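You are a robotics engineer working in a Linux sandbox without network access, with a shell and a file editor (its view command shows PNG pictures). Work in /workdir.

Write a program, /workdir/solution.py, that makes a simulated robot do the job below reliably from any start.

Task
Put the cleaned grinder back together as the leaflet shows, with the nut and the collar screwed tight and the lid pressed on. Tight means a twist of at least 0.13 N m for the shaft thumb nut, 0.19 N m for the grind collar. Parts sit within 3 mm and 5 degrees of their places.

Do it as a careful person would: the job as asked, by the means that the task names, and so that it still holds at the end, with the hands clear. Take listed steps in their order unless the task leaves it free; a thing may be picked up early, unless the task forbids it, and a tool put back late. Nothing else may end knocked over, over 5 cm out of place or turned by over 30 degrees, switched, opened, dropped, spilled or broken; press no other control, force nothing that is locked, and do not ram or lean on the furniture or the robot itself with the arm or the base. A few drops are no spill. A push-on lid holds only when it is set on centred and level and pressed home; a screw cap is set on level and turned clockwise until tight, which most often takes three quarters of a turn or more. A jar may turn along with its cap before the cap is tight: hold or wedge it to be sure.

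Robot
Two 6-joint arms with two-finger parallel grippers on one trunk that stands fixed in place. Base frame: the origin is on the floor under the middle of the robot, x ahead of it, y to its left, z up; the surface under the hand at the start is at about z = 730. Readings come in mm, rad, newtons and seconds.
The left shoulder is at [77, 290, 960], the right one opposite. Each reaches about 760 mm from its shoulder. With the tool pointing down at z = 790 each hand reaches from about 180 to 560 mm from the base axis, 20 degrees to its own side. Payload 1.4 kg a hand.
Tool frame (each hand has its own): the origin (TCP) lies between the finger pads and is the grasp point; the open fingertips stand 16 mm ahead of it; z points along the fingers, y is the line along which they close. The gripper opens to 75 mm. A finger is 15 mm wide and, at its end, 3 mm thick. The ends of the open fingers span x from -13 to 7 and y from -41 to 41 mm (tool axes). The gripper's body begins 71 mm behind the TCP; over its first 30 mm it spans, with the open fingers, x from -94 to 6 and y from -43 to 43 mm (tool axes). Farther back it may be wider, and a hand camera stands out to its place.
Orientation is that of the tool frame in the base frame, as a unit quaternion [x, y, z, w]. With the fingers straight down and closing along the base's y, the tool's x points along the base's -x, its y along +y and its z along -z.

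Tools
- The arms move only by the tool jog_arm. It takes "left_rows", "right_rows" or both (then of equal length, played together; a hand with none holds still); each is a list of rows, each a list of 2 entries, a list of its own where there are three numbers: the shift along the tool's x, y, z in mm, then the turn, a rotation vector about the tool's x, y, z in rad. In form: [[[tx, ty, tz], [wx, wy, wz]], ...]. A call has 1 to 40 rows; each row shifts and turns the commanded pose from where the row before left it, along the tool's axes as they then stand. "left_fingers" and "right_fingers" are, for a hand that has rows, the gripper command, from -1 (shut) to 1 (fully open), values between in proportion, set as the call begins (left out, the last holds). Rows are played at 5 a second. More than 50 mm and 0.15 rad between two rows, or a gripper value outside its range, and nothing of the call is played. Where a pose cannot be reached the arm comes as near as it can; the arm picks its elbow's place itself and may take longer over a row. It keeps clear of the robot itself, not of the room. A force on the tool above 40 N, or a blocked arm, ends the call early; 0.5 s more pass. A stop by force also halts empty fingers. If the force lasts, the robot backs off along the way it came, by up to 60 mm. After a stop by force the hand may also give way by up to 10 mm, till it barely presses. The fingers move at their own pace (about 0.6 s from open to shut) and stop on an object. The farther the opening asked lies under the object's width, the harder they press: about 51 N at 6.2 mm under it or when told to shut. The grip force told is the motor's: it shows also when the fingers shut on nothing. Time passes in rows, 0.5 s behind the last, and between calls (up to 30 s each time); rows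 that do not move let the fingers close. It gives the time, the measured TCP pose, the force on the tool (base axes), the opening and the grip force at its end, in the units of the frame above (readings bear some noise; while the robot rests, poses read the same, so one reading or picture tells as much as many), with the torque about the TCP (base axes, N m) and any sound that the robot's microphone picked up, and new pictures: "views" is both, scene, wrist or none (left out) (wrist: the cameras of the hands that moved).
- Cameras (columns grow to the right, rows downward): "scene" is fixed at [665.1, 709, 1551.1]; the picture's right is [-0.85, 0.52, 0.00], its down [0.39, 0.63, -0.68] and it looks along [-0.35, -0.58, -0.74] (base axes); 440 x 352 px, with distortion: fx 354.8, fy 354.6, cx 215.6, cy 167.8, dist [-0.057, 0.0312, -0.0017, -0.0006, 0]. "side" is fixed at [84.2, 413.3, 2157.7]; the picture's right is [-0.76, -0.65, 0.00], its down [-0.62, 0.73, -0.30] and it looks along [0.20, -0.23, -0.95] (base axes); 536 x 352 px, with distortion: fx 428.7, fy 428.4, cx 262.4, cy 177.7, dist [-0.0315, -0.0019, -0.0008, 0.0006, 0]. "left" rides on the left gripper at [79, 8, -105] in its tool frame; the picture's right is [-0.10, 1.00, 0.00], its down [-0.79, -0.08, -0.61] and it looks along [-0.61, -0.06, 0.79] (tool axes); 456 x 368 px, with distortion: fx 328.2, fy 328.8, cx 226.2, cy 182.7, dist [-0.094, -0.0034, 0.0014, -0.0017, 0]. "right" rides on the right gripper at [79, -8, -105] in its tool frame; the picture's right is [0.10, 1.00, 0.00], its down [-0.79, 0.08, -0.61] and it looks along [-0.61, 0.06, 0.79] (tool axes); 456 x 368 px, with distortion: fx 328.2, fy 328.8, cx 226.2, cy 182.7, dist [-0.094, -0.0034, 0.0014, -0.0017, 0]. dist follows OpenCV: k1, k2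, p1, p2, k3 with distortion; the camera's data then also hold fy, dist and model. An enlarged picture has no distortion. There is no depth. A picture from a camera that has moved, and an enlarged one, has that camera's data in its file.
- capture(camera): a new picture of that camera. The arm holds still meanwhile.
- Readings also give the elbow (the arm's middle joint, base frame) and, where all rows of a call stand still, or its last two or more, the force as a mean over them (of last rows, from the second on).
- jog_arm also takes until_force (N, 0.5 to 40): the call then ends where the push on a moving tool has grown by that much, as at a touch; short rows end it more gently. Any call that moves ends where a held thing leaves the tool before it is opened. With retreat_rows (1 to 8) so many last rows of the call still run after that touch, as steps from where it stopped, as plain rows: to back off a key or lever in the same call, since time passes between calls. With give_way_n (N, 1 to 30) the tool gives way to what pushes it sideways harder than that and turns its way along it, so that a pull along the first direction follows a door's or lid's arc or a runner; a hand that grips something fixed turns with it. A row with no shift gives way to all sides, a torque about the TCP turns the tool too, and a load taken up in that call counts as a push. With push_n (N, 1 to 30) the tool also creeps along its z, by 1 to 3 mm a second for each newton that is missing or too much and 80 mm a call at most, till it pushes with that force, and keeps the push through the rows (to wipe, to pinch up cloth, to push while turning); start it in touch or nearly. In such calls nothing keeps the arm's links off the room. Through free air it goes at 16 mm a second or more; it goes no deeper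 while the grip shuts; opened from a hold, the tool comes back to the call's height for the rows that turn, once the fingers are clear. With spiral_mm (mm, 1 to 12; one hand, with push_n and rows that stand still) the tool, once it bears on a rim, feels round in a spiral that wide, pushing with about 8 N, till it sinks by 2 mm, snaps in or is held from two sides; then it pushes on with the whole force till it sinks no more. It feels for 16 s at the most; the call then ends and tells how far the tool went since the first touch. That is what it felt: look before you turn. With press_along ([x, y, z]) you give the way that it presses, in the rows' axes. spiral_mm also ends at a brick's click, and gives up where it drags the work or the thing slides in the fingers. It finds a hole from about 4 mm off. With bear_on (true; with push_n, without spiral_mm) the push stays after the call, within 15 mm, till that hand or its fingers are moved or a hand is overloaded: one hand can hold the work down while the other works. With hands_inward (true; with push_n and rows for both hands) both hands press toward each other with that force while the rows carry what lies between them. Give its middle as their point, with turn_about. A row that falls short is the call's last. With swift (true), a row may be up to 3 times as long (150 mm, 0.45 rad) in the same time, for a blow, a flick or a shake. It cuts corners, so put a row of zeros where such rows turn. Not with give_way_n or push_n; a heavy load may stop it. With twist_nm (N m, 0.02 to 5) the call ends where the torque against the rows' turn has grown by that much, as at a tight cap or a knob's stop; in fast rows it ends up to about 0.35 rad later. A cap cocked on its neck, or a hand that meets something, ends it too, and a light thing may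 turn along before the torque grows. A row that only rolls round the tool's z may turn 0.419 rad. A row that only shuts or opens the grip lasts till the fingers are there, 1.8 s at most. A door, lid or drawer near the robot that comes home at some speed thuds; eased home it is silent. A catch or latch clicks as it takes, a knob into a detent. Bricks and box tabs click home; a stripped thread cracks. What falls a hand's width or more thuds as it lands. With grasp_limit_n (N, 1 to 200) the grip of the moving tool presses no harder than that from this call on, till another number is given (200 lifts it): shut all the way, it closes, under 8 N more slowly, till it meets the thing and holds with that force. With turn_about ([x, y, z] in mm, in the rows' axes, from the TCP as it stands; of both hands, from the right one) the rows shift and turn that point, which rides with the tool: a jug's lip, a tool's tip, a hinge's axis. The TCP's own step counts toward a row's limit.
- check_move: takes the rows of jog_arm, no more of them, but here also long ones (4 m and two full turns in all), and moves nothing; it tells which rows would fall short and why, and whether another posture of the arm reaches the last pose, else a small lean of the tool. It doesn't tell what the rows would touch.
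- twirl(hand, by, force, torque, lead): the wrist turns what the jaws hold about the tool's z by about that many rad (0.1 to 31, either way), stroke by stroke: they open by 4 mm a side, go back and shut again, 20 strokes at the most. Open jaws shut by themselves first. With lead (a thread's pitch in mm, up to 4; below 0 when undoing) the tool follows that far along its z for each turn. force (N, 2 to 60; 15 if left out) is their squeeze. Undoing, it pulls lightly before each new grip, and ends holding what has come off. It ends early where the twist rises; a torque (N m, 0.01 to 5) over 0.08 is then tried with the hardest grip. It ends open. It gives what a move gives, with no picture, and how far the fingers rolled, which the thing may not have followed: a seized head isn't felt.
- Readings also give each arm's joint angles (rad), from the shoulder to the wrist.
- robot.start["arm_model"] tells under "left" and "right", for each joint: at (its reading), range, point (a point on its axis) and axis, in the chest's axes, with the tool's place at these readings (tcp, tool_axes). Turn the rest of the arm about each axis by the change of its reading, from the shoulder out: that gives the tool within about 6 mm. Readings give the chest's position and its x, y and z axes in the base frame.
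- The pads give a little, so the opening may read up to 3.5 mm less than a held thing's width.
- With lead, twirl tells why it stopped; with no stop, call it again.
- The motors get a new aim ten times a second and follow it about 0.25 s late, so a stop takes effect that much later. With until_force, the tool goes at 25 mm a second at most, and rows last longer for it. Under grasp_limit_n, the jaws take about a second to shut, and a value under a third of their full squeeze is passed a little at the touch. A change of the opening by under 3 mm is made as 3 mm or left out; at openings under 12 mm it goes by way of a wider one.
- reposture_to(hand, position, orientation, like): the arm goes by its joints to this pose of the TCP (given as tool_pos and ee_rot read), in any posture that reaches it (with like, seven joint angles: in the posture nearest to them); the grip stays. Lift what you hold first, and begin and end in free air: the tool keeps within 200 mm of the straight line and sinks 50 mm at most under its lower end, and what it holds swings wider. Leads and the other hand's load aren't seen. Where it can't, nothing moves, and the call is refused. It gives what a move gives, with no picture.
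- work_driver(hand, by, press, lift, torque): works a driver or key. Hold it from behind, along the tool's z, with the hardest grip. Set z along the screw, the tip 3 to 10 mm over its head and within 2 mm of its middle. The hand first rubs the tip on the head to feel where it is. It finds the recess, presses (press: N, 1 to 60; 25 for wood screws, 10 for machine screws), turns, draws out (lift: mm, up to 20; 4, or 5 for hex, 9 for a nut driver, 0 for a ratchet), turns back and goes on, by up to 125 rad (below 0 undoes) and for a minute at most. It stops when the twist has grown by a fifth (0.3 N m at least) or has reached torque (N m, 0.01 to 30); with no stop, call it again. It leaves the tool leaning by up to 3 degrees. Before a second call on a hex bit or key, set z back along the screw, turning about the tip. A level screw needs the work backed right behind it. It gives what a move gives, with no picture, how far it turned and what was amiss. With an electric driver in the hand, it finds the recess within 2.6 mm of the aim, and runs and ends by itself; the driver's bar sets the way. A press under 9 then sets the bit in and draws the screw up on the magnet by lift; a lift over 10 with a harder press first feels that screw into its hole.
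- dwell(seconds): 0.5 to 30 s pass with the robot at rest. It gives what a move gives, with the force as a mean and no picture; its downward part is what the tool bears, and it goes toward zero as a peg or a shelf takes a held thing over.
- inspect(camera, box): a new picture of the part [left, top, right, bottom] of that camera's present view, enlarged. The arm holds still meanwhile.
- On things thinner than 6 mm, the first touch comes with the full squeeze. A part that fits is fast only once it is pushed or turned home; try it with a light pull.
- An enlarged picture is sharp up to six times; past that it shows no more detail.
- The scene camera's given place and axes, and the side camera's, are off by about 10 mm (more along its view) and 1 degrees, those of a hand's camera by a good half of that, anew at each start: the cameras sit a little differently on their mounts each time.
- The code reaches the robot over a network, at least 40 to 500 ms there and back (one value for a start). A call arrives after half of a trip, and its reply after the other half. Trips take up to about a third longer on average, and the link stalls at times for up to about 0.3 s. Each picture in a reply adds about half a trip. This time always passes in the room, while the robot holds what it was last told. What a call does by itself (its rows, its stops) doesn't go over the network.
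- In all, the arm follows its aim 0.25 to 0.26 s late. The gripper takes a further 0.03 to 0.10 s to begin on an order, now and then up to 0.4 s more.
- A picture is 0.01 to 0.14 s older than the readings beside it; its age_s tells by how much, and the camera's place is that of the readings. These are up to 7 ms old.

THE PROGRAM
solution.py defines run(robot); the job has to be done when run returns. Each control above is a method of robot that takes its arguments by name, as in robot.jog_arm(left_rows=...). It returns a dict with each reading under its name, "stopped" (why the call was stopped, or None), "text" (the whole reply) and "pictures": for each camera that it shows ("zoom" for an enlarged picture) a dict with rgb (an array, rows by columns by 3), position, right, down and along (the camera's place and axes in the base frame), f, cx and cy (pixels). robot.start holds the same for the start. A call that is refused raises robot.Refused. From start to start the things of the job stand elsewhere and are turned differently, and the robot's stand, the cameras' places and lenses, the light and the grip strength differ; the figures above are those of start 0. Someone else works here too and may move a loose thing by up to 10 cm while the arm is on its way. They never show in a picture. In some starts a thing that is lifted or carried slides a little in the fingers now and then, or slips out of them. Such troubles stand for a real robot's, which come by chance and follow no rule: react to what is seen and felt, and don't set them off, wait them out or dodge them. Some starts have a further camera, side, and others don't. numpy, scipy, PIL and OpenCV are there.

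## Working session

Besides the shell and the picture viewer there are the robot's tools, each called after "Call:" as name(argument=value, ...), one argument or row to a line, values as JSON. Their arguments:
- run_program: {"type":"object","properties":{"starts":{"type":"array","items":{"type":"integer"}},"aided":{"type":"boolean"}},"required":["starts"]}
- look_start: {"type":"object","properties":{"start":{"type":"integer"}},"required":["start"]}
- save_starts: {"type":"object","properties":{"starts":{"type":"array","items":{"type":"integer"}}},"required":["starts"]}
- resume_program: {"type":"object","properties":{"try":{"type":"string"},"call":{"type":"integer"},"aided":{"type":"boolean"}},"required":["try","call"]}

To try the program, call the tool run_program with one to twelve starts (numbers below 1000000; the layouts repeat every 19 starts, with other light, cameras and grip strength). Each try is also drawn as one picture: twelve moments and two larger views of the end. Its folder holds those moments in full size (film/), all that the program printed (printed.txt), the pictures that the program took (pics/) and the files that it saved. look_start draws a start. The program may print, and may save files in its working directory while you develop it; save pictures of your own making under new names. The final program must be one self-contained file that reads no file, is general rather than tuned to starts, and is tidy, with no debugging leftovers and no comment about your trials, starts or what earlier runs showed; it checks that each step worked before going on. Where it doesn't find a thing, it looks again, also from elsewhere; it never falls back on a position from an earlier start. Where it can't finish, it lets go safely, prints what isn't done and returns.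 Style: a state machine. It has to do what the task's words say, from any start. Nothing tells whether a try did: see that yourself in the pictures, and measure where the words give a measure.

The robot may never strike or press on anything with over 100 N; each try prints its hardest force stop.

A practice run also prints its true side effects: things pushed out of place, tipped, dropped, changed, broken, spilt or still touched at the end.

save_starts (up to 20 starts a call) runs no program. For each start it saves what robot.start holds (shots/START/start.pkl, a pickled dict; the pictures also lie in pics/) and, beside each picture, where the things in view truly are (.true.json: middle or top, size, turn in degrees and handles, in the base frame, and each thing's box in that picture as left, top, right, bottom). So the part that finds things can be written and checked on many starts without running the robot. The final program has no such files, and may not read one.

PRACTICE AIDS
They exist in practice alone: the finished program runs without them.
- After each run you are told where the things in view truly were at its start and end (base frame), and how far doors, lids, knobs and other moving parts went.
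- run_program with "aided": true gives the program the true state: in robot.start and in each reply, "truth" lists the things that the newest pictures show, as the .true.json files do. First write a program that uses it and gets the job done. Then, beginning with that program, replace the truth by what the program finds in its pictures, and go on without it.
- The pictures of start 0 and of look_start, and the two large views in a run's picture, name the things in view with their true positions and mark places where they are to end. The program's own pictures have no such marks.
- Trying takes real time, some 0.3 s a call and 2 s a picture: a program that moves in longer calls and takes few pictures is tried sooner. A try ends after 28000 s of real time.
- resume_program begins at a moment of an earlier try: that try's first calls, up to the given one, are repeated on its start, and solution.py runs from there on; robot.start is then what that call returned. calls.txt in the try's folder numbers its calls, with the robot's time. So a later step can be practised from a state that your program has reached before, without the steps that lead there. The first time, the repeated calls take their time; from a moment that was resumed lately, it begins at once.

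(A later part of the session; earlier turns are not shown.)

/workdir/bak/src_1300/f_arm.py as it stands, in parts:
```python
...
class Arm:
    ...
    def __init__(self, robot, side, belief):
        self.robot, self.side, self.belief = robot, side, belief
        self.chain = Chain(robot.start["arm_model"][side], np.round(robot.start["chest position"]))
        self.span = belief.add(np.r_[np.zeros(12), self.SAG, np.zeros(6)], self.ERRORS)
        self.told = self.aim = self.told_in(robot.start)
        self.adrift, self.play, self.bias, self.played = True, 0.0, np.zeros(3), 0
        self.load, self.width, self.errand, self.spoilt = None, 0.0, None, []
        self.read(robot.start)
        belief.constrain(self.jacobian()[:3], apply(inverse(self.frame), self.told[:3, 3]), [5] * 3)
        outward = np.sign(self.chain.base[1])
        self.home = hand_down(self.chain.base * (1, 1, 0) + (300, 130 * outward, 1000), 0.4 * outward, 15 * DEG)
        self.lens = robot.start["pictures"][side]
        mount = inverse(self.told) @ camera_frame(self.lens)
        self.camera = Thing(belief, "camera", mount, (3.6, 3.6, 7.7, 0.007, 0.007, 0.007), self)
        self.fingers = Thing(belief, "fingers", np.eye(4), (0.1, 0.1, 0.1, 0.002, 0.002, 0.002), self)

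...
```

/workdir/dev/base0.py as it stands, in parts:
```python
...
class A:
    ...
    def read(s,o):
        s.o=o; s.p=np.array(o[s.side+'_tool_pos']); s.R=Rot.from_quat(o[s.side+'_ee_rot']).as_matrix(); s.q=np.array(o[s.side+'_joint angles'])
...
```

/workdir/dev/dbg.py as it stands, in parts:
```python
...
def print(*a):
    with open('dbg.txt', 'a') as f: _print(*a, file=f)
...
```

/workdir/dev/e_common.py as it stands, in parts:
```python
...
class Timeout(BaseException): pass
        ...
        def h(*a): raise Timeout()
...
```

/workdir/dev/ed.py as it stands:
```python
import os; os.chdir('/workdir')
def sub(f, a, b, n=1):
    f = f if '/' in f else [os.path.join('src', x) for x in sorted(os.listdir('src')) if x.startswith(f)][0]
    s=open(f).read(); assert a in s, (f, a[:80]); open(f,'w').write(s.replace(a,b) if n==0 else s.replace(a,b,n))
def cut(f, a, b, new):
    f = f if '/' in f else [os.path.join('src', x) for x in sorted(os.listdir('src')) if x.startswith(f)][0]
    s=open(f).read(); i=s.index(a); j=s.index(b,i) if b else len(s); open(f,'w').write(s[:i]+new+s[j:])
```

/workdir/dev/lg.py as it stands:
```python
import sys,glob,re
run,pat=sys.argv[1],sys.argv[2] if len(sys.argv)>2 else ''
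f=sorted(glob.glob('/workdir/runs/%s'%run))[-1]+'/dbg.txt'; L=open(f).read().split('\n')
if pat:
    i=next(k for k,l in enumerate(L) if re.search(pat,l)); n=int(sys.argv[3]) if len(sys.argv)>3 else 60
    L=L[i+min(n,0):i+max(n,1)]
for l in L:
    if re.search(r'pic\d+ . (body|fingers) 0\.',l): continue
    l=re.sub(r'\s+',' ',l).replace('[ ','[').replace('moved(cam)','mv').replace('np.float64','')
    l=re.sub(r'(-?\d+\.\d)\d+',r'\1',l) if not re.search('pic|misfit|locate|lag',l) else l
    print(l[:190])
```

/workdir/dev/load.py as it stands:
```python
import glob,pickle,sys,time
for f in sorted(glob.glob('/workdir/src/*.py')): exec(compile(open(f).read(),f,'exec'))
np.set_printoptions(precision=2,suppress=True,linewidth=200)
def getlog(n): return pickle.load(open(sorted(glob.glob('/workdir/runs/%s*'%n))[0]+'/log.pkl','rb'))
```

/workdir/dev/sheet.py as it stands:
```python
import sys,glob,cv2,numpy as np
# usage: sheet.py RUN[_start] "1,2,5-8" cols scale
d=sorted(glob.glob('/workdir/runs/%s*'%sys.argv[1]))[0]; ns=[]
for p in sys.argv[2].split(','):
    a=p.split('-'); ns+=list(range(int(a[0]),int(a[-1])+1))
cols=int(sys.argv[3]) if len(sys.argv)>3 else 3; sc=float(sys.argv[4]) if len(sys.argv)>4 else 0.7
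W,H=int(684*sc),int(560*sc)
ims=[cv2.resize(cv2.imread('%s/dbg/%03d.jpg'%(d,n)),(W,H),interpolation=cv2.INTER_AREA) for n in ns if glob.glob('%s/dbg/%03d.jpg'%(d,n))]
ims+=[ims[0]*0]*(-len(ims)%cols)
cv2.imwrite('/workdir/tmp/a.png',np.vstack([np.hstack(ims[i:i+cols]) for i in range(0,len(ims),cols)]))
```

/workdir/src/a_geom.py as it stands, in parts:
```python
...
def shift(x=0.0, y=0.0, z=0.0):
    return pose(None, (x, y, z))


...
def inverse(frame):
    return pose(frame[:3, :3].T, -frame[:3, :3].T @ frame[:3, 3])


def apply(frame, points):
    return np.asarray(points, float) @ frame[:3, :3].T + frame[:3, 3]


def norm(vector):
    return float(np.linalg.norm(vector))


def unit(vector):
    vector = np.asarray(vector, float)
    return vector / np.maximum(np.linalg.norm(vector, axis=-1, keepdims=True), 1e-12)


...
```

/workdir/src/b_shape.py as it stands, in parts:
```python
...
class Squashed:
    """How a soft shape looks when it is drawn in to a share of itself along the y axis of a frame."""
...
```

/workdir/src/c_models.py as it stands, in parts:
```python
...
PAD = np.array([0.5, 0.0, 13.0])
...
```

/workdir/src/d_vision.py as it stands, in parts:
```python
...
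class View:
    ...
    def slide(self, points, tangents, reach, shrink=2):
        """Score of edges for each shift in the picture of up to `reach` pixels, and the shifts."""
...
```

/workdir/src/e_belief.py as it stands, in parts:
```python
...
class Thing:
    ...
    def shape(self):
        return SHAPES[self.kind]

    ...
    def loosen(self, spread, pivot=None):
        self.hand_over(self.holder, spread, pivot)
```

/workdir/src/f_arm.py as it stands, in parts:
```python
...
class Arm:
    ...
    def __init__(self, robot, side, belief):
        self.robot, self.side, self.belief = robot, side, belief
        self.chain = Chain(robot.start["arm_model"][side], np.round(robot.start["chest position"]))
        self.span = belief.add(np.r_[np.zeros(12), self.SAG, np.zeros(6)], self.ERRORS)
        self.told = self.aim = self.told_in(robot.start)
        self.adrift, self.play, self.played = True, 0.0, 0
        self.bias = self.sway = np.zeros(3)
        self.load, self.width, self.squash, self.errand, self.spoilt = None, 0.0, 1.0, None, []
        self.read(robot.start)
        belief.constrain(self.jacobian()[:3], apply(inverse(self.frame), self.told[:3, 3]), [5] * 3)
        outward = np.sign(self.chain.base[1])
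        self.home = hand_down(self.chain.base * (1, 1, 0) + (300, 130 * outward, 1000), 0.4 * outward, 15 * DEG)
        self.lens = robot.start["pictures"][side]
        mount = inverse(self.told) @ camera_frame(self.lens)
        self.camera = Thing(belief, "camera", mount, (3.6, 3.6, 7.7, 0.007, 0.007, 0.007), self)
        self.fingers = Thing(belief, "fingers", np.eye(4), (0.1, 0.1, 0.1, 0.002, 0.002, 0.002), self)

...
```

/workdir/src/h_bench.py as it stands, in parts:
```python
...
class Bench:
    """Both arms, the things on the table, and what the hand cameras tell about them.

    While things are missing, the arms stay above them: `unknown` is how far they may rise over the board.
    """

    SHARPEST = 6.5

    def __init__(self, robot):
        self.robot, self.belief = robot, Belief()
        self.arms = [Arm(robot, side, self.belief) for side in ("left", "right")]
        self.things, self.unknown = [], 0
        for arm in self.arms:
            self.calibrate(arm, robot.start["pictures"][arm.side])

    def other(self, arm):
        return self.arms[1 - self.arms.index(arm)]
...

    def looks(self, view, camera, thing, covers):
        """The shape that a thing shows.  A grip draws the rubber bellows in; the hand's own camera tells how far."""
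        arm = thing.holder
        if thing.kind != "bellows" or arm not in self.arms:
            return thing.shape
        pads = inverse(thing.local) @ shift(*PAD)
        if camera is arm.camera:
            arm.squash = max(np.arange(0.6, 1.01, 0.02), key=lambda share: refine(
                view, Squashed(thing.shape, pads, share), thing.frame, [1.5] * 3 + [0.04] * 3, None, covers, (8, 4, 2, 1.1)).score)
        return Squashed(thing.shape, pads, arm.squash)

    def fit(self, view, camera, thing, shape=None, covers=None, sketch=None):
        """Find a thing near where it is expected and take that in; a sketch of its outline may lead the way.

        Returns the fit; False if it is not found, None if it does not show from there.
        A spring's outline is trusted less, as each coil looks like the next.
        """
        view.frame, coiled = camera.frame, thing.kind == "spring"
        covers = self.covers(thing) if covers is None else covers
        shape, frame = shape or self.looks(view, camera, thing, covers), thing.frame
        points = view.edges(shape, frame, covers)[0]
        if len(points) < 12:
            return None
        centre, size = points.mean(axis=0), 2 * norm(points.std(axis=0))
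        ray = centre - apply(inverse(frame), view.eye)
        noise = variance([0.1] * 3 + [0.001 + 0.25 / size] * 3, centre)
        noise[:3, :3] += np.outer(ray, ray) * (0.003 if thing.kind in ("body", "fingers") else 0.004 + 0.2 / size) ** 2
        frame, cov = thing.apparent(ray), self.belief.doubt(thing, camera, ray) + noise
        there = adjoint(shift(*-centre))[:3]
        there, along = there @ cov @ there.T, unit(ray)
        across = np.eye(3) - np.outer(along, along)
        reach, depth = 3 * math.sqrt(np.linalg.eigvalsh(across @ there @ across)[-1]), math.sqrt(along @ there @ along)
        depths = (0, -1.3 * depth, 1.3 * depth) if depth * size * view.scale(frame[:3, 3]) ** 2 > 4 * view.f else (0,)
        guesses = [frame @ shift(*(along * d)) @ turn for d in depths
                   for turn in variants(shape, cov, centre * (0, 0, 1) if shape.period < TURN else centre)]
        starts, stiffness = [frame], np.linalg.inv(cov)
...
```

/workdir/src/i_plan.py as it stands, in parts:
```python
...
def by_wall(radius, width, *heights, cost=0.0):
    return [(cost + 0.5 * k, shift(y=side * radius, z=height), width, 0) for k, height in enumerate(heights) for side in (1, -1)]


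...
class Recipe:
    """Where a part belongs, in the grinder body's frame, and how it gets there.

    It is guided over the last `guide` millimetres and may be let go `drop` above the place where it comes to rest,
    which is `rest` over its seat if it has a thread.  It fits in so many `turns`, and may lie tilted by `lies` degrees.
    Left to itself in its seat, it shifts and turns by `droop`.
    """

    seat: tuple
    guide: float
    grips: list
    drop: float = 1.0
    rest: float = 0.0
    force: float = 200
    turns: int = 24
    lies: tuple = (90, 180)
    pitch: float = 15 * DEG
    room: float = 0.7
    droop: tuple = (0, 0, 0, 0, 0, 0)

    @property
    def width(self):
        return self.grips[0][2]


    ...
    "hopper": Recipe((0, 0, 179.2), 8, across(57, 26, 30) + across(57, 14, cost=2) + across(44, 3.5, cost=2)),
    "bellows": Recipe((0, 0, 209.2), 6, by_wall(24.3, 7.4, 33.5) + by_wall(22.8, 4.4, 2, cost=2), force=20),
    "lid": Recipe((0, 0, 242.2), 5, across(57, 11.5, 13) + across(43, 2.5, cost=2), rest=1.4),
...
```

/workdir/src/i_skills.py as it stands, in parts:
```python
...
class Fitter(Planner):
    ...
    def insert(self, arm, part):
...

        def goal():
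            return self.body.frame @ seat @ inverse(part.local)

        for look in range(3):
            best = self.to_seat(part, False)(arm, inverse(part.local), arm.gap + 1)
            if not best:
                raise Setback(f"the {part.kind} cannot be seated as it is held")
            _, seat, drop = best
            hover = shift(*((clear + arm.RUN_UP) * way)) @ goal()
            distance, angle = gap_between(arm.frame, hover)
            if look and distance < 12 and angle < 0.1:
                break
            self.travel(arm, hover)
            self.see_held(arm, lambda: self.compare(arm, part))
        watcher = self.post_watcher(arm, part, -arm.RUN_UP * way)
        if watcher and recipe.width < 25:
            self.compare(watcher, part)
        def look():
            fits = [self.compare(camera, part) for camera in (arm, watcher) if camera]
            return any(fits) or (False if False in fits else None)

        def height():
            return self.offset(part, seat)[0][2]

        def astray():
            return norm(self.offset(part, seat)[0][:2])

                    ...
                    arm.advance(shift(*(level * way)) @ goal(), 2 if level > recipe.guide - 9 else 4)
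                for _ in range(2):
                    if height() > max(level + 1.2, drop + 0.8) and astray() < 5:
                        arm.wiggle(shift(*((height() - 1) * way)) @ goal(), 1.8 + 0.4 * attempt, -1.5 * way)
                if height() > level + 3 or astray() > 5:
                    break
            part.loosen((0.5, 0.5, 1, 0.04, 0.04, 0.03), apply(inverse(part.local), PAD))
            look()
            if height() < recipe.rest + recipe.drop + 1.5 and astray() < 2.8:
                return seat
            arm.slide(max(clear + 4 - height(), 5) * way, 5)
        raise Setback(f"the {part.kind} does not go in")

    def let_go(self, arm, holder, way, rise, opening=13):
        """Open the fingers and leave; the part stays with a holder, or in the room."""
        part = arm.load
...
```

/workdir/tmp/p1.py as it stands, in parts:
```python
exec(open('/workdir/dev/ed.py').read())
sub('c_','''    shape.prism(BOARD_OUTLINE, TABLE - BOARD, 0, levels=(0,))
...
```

```bash
cd /workdir; python3 dev/lg.py 042_start16 '== seat bellows' 150 | grep -v "pic[0-9]* . \(body\|collar\)" | cut -c1-110 | head -70; echo; python3 dev/lg.py 042_start17 '! bellows' -40 | grep -v "pic[0-9]* . \(body\|collar\)" | cut -c1-110
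```

```text
== seat bellows [c1091 t1790 r2997]
 pic211 r hopper 0.75/405 mv [0.3 0.1 -0.5] err [2.1 -1.4 0.2] tilt 0.2/0
 pic211 r bellows 0.76/411 mv [0.5 0.5 0.3] err [1.6 -1.2 0.2] tilt 1.0/1
 pic212 l hopper 0.75/459 mv [0.1 0.1 -0. ] err [2.1 -1.4 0.2] tilt 0.1/0
 pic212 l bellows 0.64/480 mv [0.8 -0.6 0.3] err [2.2 -0.7 0.6] tilt 1.0/1
 glide miss [0.2 1.2 1.8] bias [0.1 1. 1.4]
 pic213 r hopper 0.69/214 mv [0.1 0.2 -0.1] err [2.1 -1.4 0.3] tilt 0.3/0
 pic213 r bellows 0.71/412 mv [0. -0.1 -0. ] err [1.6 -1.2 0.6] tilt 0.6/1
 pic214 l hopper 0.73/276 mv [0.1 0. -0. ] err [2.1 -1.3 0.3] tilt 0.2/0
 pic214 l bellows 0.65/515 mv [0.5 -0.3 0.1] err [1.9 -0.9 0.4] tilt 0.6/1
 glide miss [-0.2 -0.3 1.8] bias [0.0 0.8 2.3]
 offset [-0.3 0.0 7.1 ] tilt 0.7
 advance miss [0.7 0.4 -4.2]
 offset [-0.8 -0.5 6.7] tilt 0.3
 wiggle miss [0.7 2.0 -0.3]
 offset [-0.5 -2.0 6.1] tilt 0.2
 wiggle miss [1.5 -0.1 -0.7 ]
 offset [-1.6 -0.3 5.7] tilt 0.4
 pic215 r hopper 0.78/207 mv [-0.1 0.5 -0.2] err [2.1 -1.3 0.4] tilt 0.3/0
 pic215 r bellows 0.71/416 mv [0.5 -0.2 -0.2] err [2.3 -0.4 -0.7] tilt 1.6/1
 pic216 l hopper 0.72/251 mv [0.1 -0. -0.1] err [2.1 -1.3 0.4] tilt 0.2/0
 pic216 l bellows 0.62/529 mv [-0.1 0.7 -0.3] err [2.2 -0.5 -0.1] tilt 1.3/1
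 offset [-2.2 -0.9 5.7 ] tilt 1.3
 glide miss [-0.0 1.1 0.2 ] bias [0.0 1.7 2.5]
 pic217 r hopper 0.69/252 mv [0. 0.2 -0.1] err [2.1 -1.3 0.4] tilt 0.3/0
 pic217 r bellows 0.68/414 mv [0.1 -0.1 -0.1] err [1.7 -0.7 0. ] tilt 0.6/1
 pic218 l hopper 0.74/285 mv [0. 0. -0.] err [2.1 -1.3 0.4] tilt 0.2/0
 pic218 l bellows 0.64/527 mv [0.1 -0.1 0. ] err [1.8 -0.6 -0.1] tilt 0.6/1
 glide miss [1.0 -1.5 -0.0] bias [0.5 0.9 2.5]
 glide miss [1.1 -0.3 -0.3] bias [1.0 0.8 2.3]
 offset [-1.5 -0.1 9.2] tilt 0.6
 advance miss [0.5 -0.4 -4.3]
 offset [-0.5 0.3 6.8] tilt 0.1
 wiggle miss [0.1 -0.2 -0.4]
 offset [-0.5 -0.0 6.1] tilt 0.5
 wiggle miss [-0.0 -0.6 -0.7 ]
 offset [-0.4 0.6 5.9] tilt 0.5
 pic219 r hopper 0.66/275 mv [-0.1 0.3 -0.2] err [2.1 -0.4 0.5] tilt 0.3/0
 pic219 r bellows 0.71/417 mv [0.1 -0.4 0.4] err [2. -0.7 -0.7] tilt 1.8/1
 pic220 l hopper 0.71/258 mv [-0. 0. 0.] err [2. -1.4 0.5] tilt 0.3/0
 pic220 l bellows 0.64/529 mv [-0.8 0.9 -0.4] err [1.4 -1.3 0.2] tilt 1.2/1
 offset [-1.1 -0.3 5.9] tilt 1.3
 glide miss [-1.2 0.6 0.6] bias [0.0 1.3 2.9]
 pic221 r hopper 0.67/275 mv [0. 0.2 -0.2] err [2. -1.3 0.5] tilt 0.3/0
 pic221 r bellows 0.69/416 mv [-0.1 -0.1 0.3] err [1.4 -1.3 0.6] tilt 0.8/1
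 pic222 l hopper 0.72/295 mv [-0. 0. -0.] err [2. -1.3 0.5] tilt 0.3/0
 pic222 l bellows 0.65/516 mv [-0.1 0.1 -0. ] err [1.4 -1.3 0.7] tilt 0.7/1
 glide miss [0.0 -1.1 -0.0] bias [0.0 0.7 2.9 ]
 glide miss [-0.4 -0.6 -0.6] bias [-0.1 0.5 2.6]
 offset [0.0 0.4 9.6] tilt 0.5
 advance miss [0.0 0.3 -4.6]
 offset [-0.0 -0.2 7.1] tilt 0.2
 wiggle miss [0.3 -0.0 -0.0]
 offset [-0.7 -0.1 6.2] tilt 0.5
 wiggle miss [-0.0 0.3 -0.6]
 offset [-0.3 -0.2 5.9] tilt 0.6
 pic223 r hopper 0.65/277 mv [-0. 0.3 -0.3] err [2. -0.4 0.5] tilt 0.3/0
 pic223 r bellows 0.72/417 mv [0.3 -0.2 0.1] err [2.7 -0.4 -0.4] tilt 2.1/2
 pic224 l hopper 0.69/266 mv [-0.1 0. 0. ] err [2. -0.4 0.6] tilt 0.3/0
 pic224 l bellows 0.63/530 mv [-0.7 0.7 -0.3] err [2.2 -0.9 0.2] tilt 1.4/2
 offset [-1.2 -1.0 6.0] tilt 1.5
 glide miss [-0.6 -0.3 -0.9] bias [-0.6 0.2 1.8]
 pic225 r hopper 0.66/312 mv [-0. 0.1 -0.1] err [2. -0.4 0.6] tilt 0.3/0
 pic225 r bellows 0.72/424 mv [0.1 0. -0.2] err [1.5 -0.4 -0.4] tilt 0.7/1
 pic226 l hopper 0.72/308 mv [-0. 0. -0.] err [1.9 -0.4 0.6] tilt 0.3/0
 pic226 l bellows 0.64/525 mv [0.1 -0.1 0. ] err [1.5 -0.3 0.5] tilt 0.6/1
 glide miss [1.9 -0.5 0.8 ] bias [0.3 0.0 2.2]
 pic227 r hopper 0.77/231 mv [-0.1 0.3 -0.1] err [2. -0.4 0.6] tilt 0.4/0
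 pic227 r bellows 0.68/417 mv [-0.1 -0. 0.2] err [2. -1.2 -0.6] tilt 0.7/1
 pic228 l hopper 0.71/265 mv [-0. -0. 0.] err [1.9 -0.4 0.6] tilt 0.3/0

 pic173 l hopper 0.58/369 mv [-0.3 0.4 -0.2] err [0.1 -1.1 1. ] tilt 8.7/9
 glide miss [0.9 -0.1 3.0] bias [0.9 0.4 3.3 ]
 offset [-0.6 0.8 7.7] tilt 0.8
 advance miss [0.3 -0.5 -0.1 ]
 offset [-0.5 0.8 4.4] tilt 0.9
 advance miss [0.2 -1. -1.7]
 offset [-0.1 1.0 1.6] tilt 0.5
 wiggle miss [0.6 -1.0 -0.0]
 offset [0.2 1.3 0.7] tilt 0.1
 advance miss [0.4 -1.3 -1.8]
 offset [0.4 1.4 0.8] tilt 0.1
 wiggle miss [0.0 -1. -0.7]
 offset [0.4 0.9 0.6] tilt 0.2
 pic174 r hopper 0.62/348 mv [0.4 -0.1 0. ] err [0. -0.8 0.3] tilt 8.1/8
 pic175 l hopper 0.51/275 mv [-0.3 0.3 -0.2] err [-0.2 -0.8 0.5] tilt 8.1/8
 offset [0.1 1.2 0.4] tilt 0.8
 grip (62.8,) -> 62.8 read-aim [-0.7 0.1 1.4]
== check hopper [c1304 t1636 r2808]
 pic176 l hopper 0.49/434 mv [0. -0.2 0.3] err [0.5 -1.8 -0.2] tilt 7.2/8
 pic177 r hopper 0.56/479 mv [0.7 0.4 -0.5] err [-0. -1.4 0.2] tilt 7.5/8
 confirm True
 offset [0.0 0.5 0.0] tilt 0.9
 misfit 0.21 true [([0.2, -0.7, 178.7], 8)]
 misfit 0.21 true [([0.2, -0.7, 178.7], 8)]
The hopper is in its place.
== choose None [c1306 t1636 r2810]
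CHECKPOINT 14 call 1306
== fetch bellows [c1306 t1636 r2810]
 plan_grasp 0.1s ('right', 2.1, 7.4, 21.4, 'pitch 45/45', 'pad [6.2 -23.4 33.5 ]')
 pic178 r bellows FAIL mv [0. 0. 0.] err [15.7 71.4 0.7] tilt 0.3/0
! bellows: the bellows is not where it was [c1309 t1641 r2813]
```

```bash
cd /workdir; grep -n -A2 '"hopper": ' src/c_models.py; python3 dev/lg.py 042_start16 '== seat bellows' 300 | grep -v "pic[0-9]* . \(body\|collar\|hopper\)" | cut -c1-110 | awk '/== choose/{exit}1' | tail -n +62 | grep -v "glide\|pic\|^ *File\|^ *~\|^ *\^" ; python3 dev/sheet.py 042_start16 "213-216,219-220" 3 0.68
```

```text
196:    "hopper": turned([(18.7, 0), (22, 0), (22, 7), (28.5, 7), (28.5, 36), (25.8, 36), (25.8, 22), (18.7, 11.7)],
197-                     (3,), (0, 1, 3, 4, 5, 7)),
198-    "bellows": turned([(22.5, 0), (25, 0), (25, 6), (27.8, 6), (28, 38), (22.5, 38)], (3,), (0, 1, 3, 4, 5)),
 offset [-0.1 -0.3 6.0] tilt 1.2
 offset [-0.5 -0.0 9.2] tilt 0.7
 advance miss [0.6 -0.9 -4.2]
 offset [-0.8 0.6 6.7] tilt 0.2
 wiggle miss [-0.7 1.5 -0.3]
 offset [0.9 -1.5 6. ] tilt 0.2
 wiggle miss [0.8 0.6 -0.5]
 offset [-1.0 -0.9 5.5] tilt 0.4
 offset [-2.0 -1.9 5.9] tilt 1.4
! bellows: the bellows does not go in [c1196 t1999 r3807]
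 seat = self.insert(arm, part)
 raise Setback(f"the {part.kind} does not go in")

SETBACK 2 call 1196
Setback: the bellows does not go in.
== recover bellows [c1196 t1999 r3807]
== lay_aside bellows [c1199 t2003 r3811]
 stages {(0.0, 0.0, 1.0): 0.0, (1.0, 0.0, 0.0): 60.0, (0.0, 0.0, -1.0): 60.0, (-1.0, 0.0, 0.0): 60.0} 0.0s
 advance miss [2.2 0.5 -0.0]
 grip (13,) -> 13.0 read-aim [-0.6 0.2 -0.1]
 set_down at [415.7 -227.7 759.0] up [0. 0. 1.] 2.2s
== fetch bellows [c1208 t2017 r3827]
 plan_grasp 0.0s ('right', 0.8, 7.4, 21.4, 'pitch 30/30', 'pad [-17.1 17.1 33.5 ]')
 plan_grasp 0.0s ('right', 0.9, 7.4, 21.4, 'pitch 30/30', 'pad [17.1 -17.1 33.5 ]')
 plan_grasp 0.0s ('right', 0.9, 7.4, 21.4, 'pitch 30/30', 'pad [17.1 -17.1 33.5 ]')
 grip ((21.4),) -> 21.1 read-aim [1.0 1.0 1.0]
 settle miss [-0.9 -0.9 -1.0] bias [0. 0. 0.]
 grip ((12.4),) -> 12.1 read-aim [0.9 0.3 0.9 ]
 grip ((12.4),) -> 12.1 read-aim [0.8 0.1 0.2]
 settle miss [-0.3 -0.1 0.2 ] bias [-0.4 0.1 -0.4]
 grip (0, 20) -> 5.0 read-aim [0.4 -0.4 0.3]
== seat bellows [c1221 t2031 r3838]
 offset [-1.0 -0.4 7.1] tilt 0.7
 advance miss [0.2 0.0 -3.7]
 offset [-0.6 -0.0 6.2] tilt 0.4
 wiggle miss [1.4 0.4 -0.8]
 offset [-1.5 -0.2 6.0] tilt 0.0
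 wiggle miss [0.1 -0.2 4.2]
 offset [-0.6 0.1 0.9] tilt 0.6
 advance miss [0.4 -0.9 -1.5]
 offset [-0.9 0.8 0.6] tilt 0.6
 offset [-2.0 1.7 0.8] tilt 0.9
 grip (13,) -> 13.0 read-aim [-0.0 0.3 -0.3]
== check bellows [c1244 t2073 r4009]
 confirm True
 offset [-0.4 0.2 0.8] tilt 0.1
 misfit 0.33 true [([0.4, -0.3, 209.0], 0)]
 misfit 0.33 true [([0.4, -0.3, 209.0], 0)]
The bellows is in its place.
```

View /workdir/tmp/a.png

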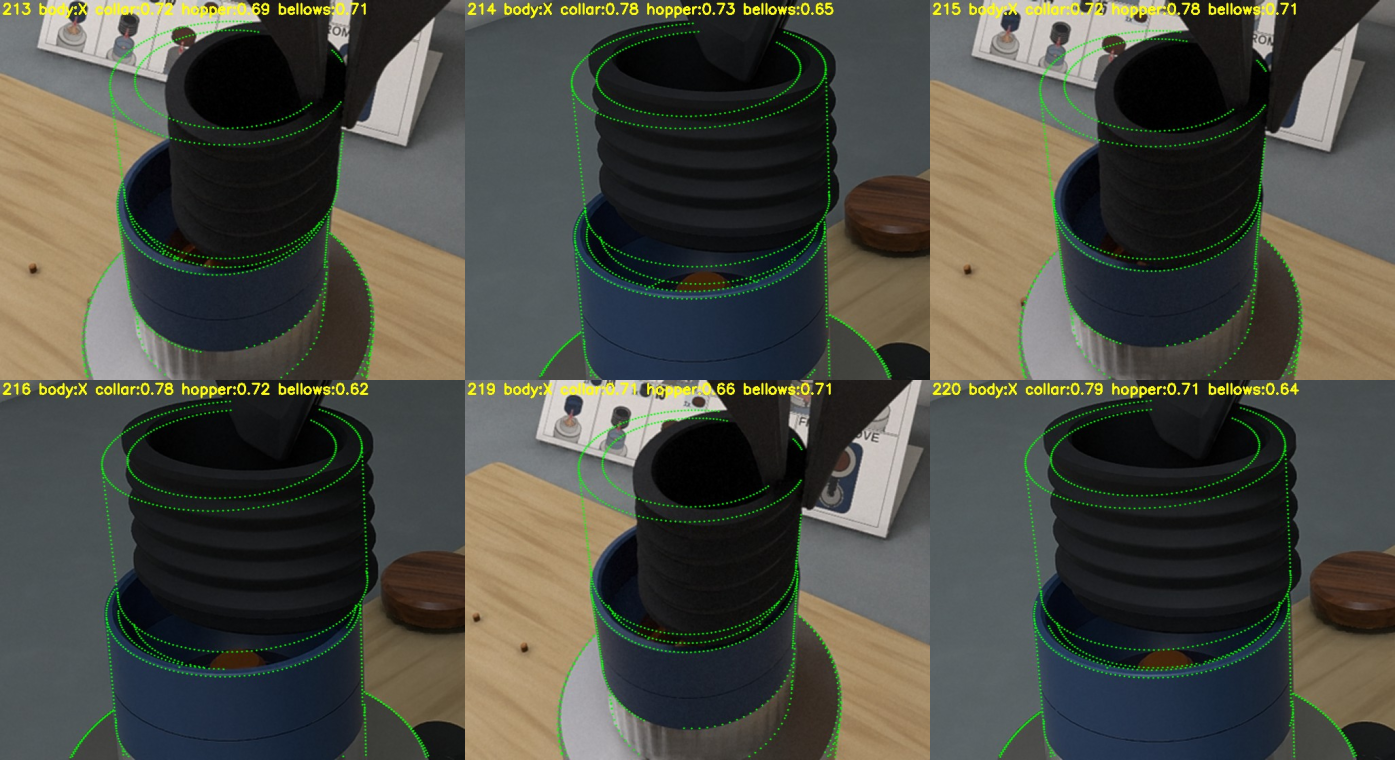

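```bash
cd /workdir; export OMP_NUM_THREADS=1 OPENBLAS_NUM_THREADS=1; cat > tmp/b4.py <<'EOF'
exec(open('/workdir/dev/load.py').read())
def tr(e,name): return np.array([t['centre'] for t in e['truth'] if name in t['name']][0])
for run in sorted(glob.glob('runs/04[0-4]_*')):
    try: L=pickle.load(open(run+'/log.pkl','rb'))
    except Exception: continue
    out=[]
    for e in L:
        if e['kind']!='bellows' or not e['truth']: continue
        g,H=min(e['hands'],key=lambda h:norm(h[1][:3,3]-apply(e['frame'],(0,0,30))))
        if g>10 or norm(H[:3,3]-apply(e['frame'],(0,0,30)))>45 or norm(e['pic']['position']-H[:3,3])>150: continue
        B=[G for k,G in e['things'] if k=='body'][0]
        try: d=tr(e,'rubber')-tr(e,'hopper')
        except IndexError: continue
        w=B[:3,2]; h=d@w-31
        if h>7 or norm(d)>50: continue
        y=unit(np.cross(np.cross(w,apply(H,PAD)-apply(e['frame'],(0,0,33))),w)); x=np.cross(y,w)
        out.append('(h%.0f y%.1f x%.1f)'%(h,d@y,d@x))
    if out: print(run[5:],' '.join(out))
EOF
time python3 tmp/b4.py
```

```text
040_start5 (h6 y2.0 x2.4) (h6 y5.1 x5.1) (h6 y7.3 x0.0)
041_start2 (h-0 y-2.5 x0.4) (h-0 y-2.5 x0.3)
042_start11 (h6 y2.1 x0.8) (h1 y-2.1 x-0.7)
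042_start13 (h1 y-1.4 x0.5)
042_start14 (h6 y-0.5 x0.7) (h0 y-2.1 x-0.6)
042_start16 (h6 y2.7 x1.2) (h6 y1.0 x2.6) (h6 y0.0 x-0.0) (h7 y3.6 x-0.3) (h6 y0.4 x1.3) (h6 y0.8 x0.5) (h6 y1.0 x4.3) (h0 y-2.2 x0.4)
042_start17 (h6 y-0.3 x2.6) (h6 y-0.3 x2.6) (h6 y2.5 x0.5) (h6 y-0.0 x1.7) (h0 y-1.1 x0.5) (h6 y5.1 x0.1) (h1 y-0.7 x-0.5) (h0 y-0.2 x-0.3) (h0 y0.1 x0.4) (h0 y0.1 x0.4) (h0 y0.0 x0.4) (h0 y0.1 x0.4) (h0 y-0.0 x0.5) (h0 y-0.0 x0.5) (h0 y-0.0 x0.5) (h0 y0.0 x0.5) (h0 y0.2 x-0.5) (h0 y-0.0 x0.5) (h0 y0.0 x0.5) (h0 y-0.0 x0.5) (h0 y0.6 x1.3) (h0 y0.6 x1.3) (h0 y0.6 x1.3) (h0 y0.7 x1.3) (h0 y-0.2 x2.0) (h0 y1.2 x-1.5) (h0 y-0.1 x2.0)
042_start3 (h6 y-0.0 x-0.9) (h1 y-1.0 x0.8)
042_start6 (h7 y-0.9 x-6.5) (h6 y0.5 x-4.0) (h6 y0.7 x-5.0) (h6 y2.5 x-5.6) (h7 y3.0 x-3.5) (h7 y0.7 x-3.9) (h7 y1.1 x-5.2) (h7 y-0.5 x-5.5) (h7 y0.7 x-5.3) (h7 y0.2 x-3.9) (h7 y-0.6 x-6.0) (h7 y0.0 x-5.3) (h6 y1.2 x4.7) (h6 y-1.3 x3.5) (h1 y0.5 x0.4)
042_start9 (h6 y-0.9 x1.7) (h1 y-5.7 x-2.0) (h1 y-2.2 x-0.0)
044_start11 (h6 y-0.3 x2.2) (h5 y-1.4 x2.6) (h1 y-2.3 x-0.2)
044_start14 (h2 y-2.2 x0.6)
044_start16 (h6 y1.7 x0.8) (h1 y-2.4 x0.1)
044_start3 (h1 y-1.9 x0.8)
real	0m0.592s
user	0m0.520s
sys	0m0.063s
```

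```bash
cd /workdir; grep -n "squash" src/*.py; cat > tmp/e.py <<'EOF'
exec(open('/workdir/dev/ed.py').read())
cut('h_', '    def looks(self', '    def fit(self', '''    def looks(self, thing):
        """The shape that a thing shows: a grip draws the rubber bellows in toward the pads."""
        if thing.kind != "bellows" or thing.holder not in self.arms:
            return thing.shape
        return Squashed(thing.shape, inverse(thing.local) @ shift(*PAD), self.SQUASH)

''')
sub('h_', 'self.looks(view, camera, thing, covers)', 'self.looks(thing)')
sub('h_', '    SHARPEST = 6.5\n', '    SHARPEST = 6.5\n    SQUASH = 0.74\n')
sub('h_', '''        noise[:3, :3] += np.outer(ray, ray) * (0.003 if thing.kind in ("body", "fingers") else 0.004 + 0.2 / size) ** 2
''', '''        scaling = 0.003 if thing.kind in ("body", "fingers") else 0.03 if isinstance(shape, Squashed) else 0.004 + 0.2 / size
        noise[:3, :3] += np.outer(ray, ray) * scaling ** 2
''')
sub('h_', '''        A spring's outline is trusted less, as each coil looks like the next.''', '''        A spring's outline is trusted less, as each coil looks like the next, and so is the size of what is squashed.''')
sub('f_', 'self.load, self.width, self.squash, self.errand, self.spoilt = None, 0.0, 1.0, None, []', 'self.load, self.width, self.errand, self.spoilt = None, 0.0, None, []')
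sub('src/i_plan.py', '''    Left to itself in its seat, it shifts and turns by `droop`.
''', '''    Left to itself in its seat, it shifts and turns by `droop`.  If it `gives` in a grip, it is put in that far off centre.
''')
sub('src/i_plan.py', '''    droop: tuple = (0, 0, 0, 0, 0, 0)
''', '''    droop: tuple = (0, 0, 0, 0, 0, 0)
    gives: float = 0.0
''')
sub('src/i_plan.py', 'by_wall(22.8, 4.4, 2, cost=2), force=20)', 'by_wall(22.8, 4.4, 2, cost=2), force=20, gives=3)')
sub('src/i_skills.py', '''            _, seat, drop = best
''', '''            _, place, drop = best
            seat = place @ shift(*-recipe.gives * unit(apply(inverse(part.local), PAD) * (1, 1, 0)))
''')
sub('src/i_skills.py', '''astray() < 2.8:
                return seat
            arm.slide(max(clear + 4 - height(), 5) * way, 5)
''', '''astray() < 2.8:
                return place
            arm.slide(max(clear + 4 - height(), 5) * way, 5)
            if attempt:
                part.loosen(np.array([1, 0.2, 1, 0.01, 0.02, 0.01]) * min(2, recipe.guide / 3, norm(part.shape.high) / 20),
                            inverse(part.local) @ shift(*PAD))
''')
sub('src/i_skills.py', 'for camera in (arm, watcher) if camera]', 'for camera in (watcher, arm) if camera]')
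EOF
python3 tmp/e.py; grep -n -A3 "^def unit" src/a_geom.py; python3 dev/lg.py 042_start8 '== fetch ring' 130 | grep -v "^ *File\|^ *~\|^ *\^" | cut -c1-140
```

```text
src/f_arm.py:43:        self.load, self.width, self.squash, self.errand, self.spoilt = None, 0.0, 1.0, None, []
src/h_bench.py:124:            arm.squash = max(np.arange(0.6, 1.01, 0.02), key=lambda share: refine(
src/h_bench.py:126:        return Squashed(thing.shape, pads, arm.squash)
67:def unit(vector):
68-    vector = np.asarray(vector, float)
69-    return vector / np.maximum(np.linalg.norm(vector, axis=-1, keepdims=True), 1e-12)
70-
== fetch ring [c946 t1208 r1772]
 plan_grasp 0.2s ('left', 3.7, 47.0, 61.0, 'pitch 46/45', 'pad [0. 0. 19.]')
 pic144 l ring 0.79/352 mv [1.5 -0.9 0.2] err [3.3 0.2 1.2] tilt 0.2/0
 plan_grasp 0.1s ('left', 3.9, 47.0, 61.0, 'pitch 45/45', 'pad [0. 0. 19.]')
 grip (np.int64(61),) -> 60.4 read-aim [0.5 1.6 2.5 ]
 grip (np.int64(61),) -> 60.4 read-aim [1.3 1.8 2.5]
 grip (np.int64(61),) -> 60.4 read-aim [-0.2 1.0 1.2]
 settle miss [0.9 0.5 0.6] bias [-0.6 -1.4 -1.9]
 grip (np.int64(52),) -> 51.5 read-aim [-0.6 0.9 1.4]
 settle miss [1.4 0.1 0.4] bias [-0.6 -1.4 -1.9]
 grip (0, 200) -> 46.9 read-aim [-0.5 0.6 1.4]
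== seat ring [c958 t1226 r1781]
 [959 reposture_to] stopped (left hand): the held thing left the tool; the commanded pose is now the measured one STOP:stopped (left hand): 
 pic145 l ring FAIL mv [0. 0. 0.] err [146.4 -486.7 192.5] tilt 7.8/0
 pic146 l ring 0.57/192 mv [-0.1 5.3 -2.5] err [144.3 -486. 198.5] tilt 25.8/0
! ring: the ring cannot be seated as it is held [c962 t1230 r1785]
 seat = self.insert(arm, part)
 raise Setback(f"the {part.kind} cannot be seated as it is held")

SETBACK 6 call 962
Setback: the ring cannot be seated as it is held.
== recover ring [c962 t1230 r1785]
 offset [-4.8 -4.0 50.9] tilt 18.6
== check ring [c964 t1234 r1786]
 pic147 l ring FAIL mv [0. 0. 0.] err [140.6 -486.2 147.3] tilt 7.3/0
 pic148 r ring 0.51/244 mv [0.2 -5.6 -1.5] err [139.5 -487.9 141.9] tilt 6.8/0
 confirm True
 offset [0.6 -1.3 -5.5] tilt 0.7
 misfit 1.86 true []
 pic149 l ring FAIL mv [0. 0. 0.] err [139.5 -487.8 141.9] tilt 6.8/0
 pic150 r ring 0.52/237 mv [-0. 0.1 -1.9] err [139.2 -489.5 142.3] tilt 7.1/0
 pic151 l ring FAIL mv [0. 0. 0.] err [139.1 -489.5 142.3] tilt 7.1/0
 pic152 r ring FAIL mv [0. 0. 0.] err [139.2 -489.5 142.3] tilt 7.1/0
 confirm True
 offset [1.2 -2.8 -5.2] tilt 0.9
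 misfit 1.75 true []
! ring: the ring is not in its place [c977 t1246 r1798]
 raise Setback(f"the {part.kind} is not in its place")

SETBACK 7 call 977
Setback: the ring is not in its place.
== recover ring [c977 t1246 r1798]
== fetch ring [c979 t1249 r1799]
 plan_grasp 0.3s None
 stages {(0.0, 0.0, 1.0): 0.0, (1.0, 0.0, 0.0): 15.0, (0.0, 0.0, -1.0): 15.0, (-1.0, 0.0, 0.0): 0.0} 0.5s
 plan_grasp 0.3s None
! ring: no way to take the ring [c979 t1249 r1801]
 raise Setback(f"no way to take the {part.kind}")

SETBACK 8 call 979
Setback: no way to take the ring.
== recover ring [c979 t1249 r1801]
== check ring [c981 t1253 r1803]
 pic153 l ring FAIL mv [0. 0. 0.] err [139.1 -489.5 142.3] tilt 7.1/0
 pic154 r ring FAIL mv [0. 0. 0.] err [139.2 -489.5 142.3] tilt 7.1/0
 pic155 l ring 0.46/183 mv [-0.3 -0.5 1.1] err [139.9 -490.1 141.4] tilt 3.1/0
 confirm True
 offset [3.2 -1.4 -5.9] tilt 4.7
 misfit 2.00 true []
 pic156 l ring FAIL mv [0. 0. 0.] err [139.9 -490.1 141.4] tilt 3.1/0
 pic157 r ring FAIL mv [0. 0. 0.] err [140. -490.1 141.4] tilt 3.1/0
 pic158 l ring 0.67/19 mv [-4.7 -9.1 4.8] err [136.1 -493.6 131.3] tilt 23.5/0
 confirm True
 offset [1.9 -8.4 -16.1] tilt 16.4
 misfit 5.39 true []
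! ring: the ring is not in its place [c994 t1276 r1820]
 raise Setback(f"the {part.kind} is not in its place")

SETBACK 9 call 994
Setback: the ring is not in its place.
== recover ring [c994 t1276 r1820]
== fetch ring [c996 t1280 r1821]
 plan_grasp 0.3s None
 stages {(0.0, 0.0, 1.0): 0.0, (1.0, 0.0, 0.0): 15.0, (0.0, 0.0, -1.0): 15.0, (-1.0, 0.0, 0.0): 0.0} 0.4s
 plan_grasp 0.3s None
! ring: no way to take the ring [c996 t1280 r1823]
 raise Setback(f"no way to take the {part.kind}")

SETBACK 10 call 996
Setback: no way to take the ring.
== recover ring [c996 t1280 r1823]
== check ring [c998 t1284 r1824]
 confirm None
 misfit 5.39 true []
! ring: the ring is not in its place [c998 t1284 r1825]
 raise Setback(f"the {part.kind} is not in its place")

SETBACK 11 call 998
Setback: the ring is not in its place.
== recover ring [c998 t1284 r1825]
== fetch ring [c1000 t1286 r1826]
 plan_grasp 0.3s None
 stages {(0.0, 0.0, 1.0): 0.0, (1.0, 0.0, 0.0): 15.0, (0.0, 0.0, -1.0): 15.0, (-1.0, 0.0, 0.0): 0.0} 0.4s
 plan_grasp 0.3s None
! ring: no way to take the ring [c1000 t1286 r1827]
 raise Setback(f"no way to take the {part.kind}")

SETBACK 12 call 1000
Setback: no way to take the ring.
== recover ring [c1000 t1286 r1827]
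== check ring [c1002 t1290 r1829]
 confirm None
 misfit 5.39 true []
! ring: the ring is not in its place [c1002 t1290 r1829]
 raise Setback(f"the {part.kind} is not in its place")

SETBACK 13 call 1002
```

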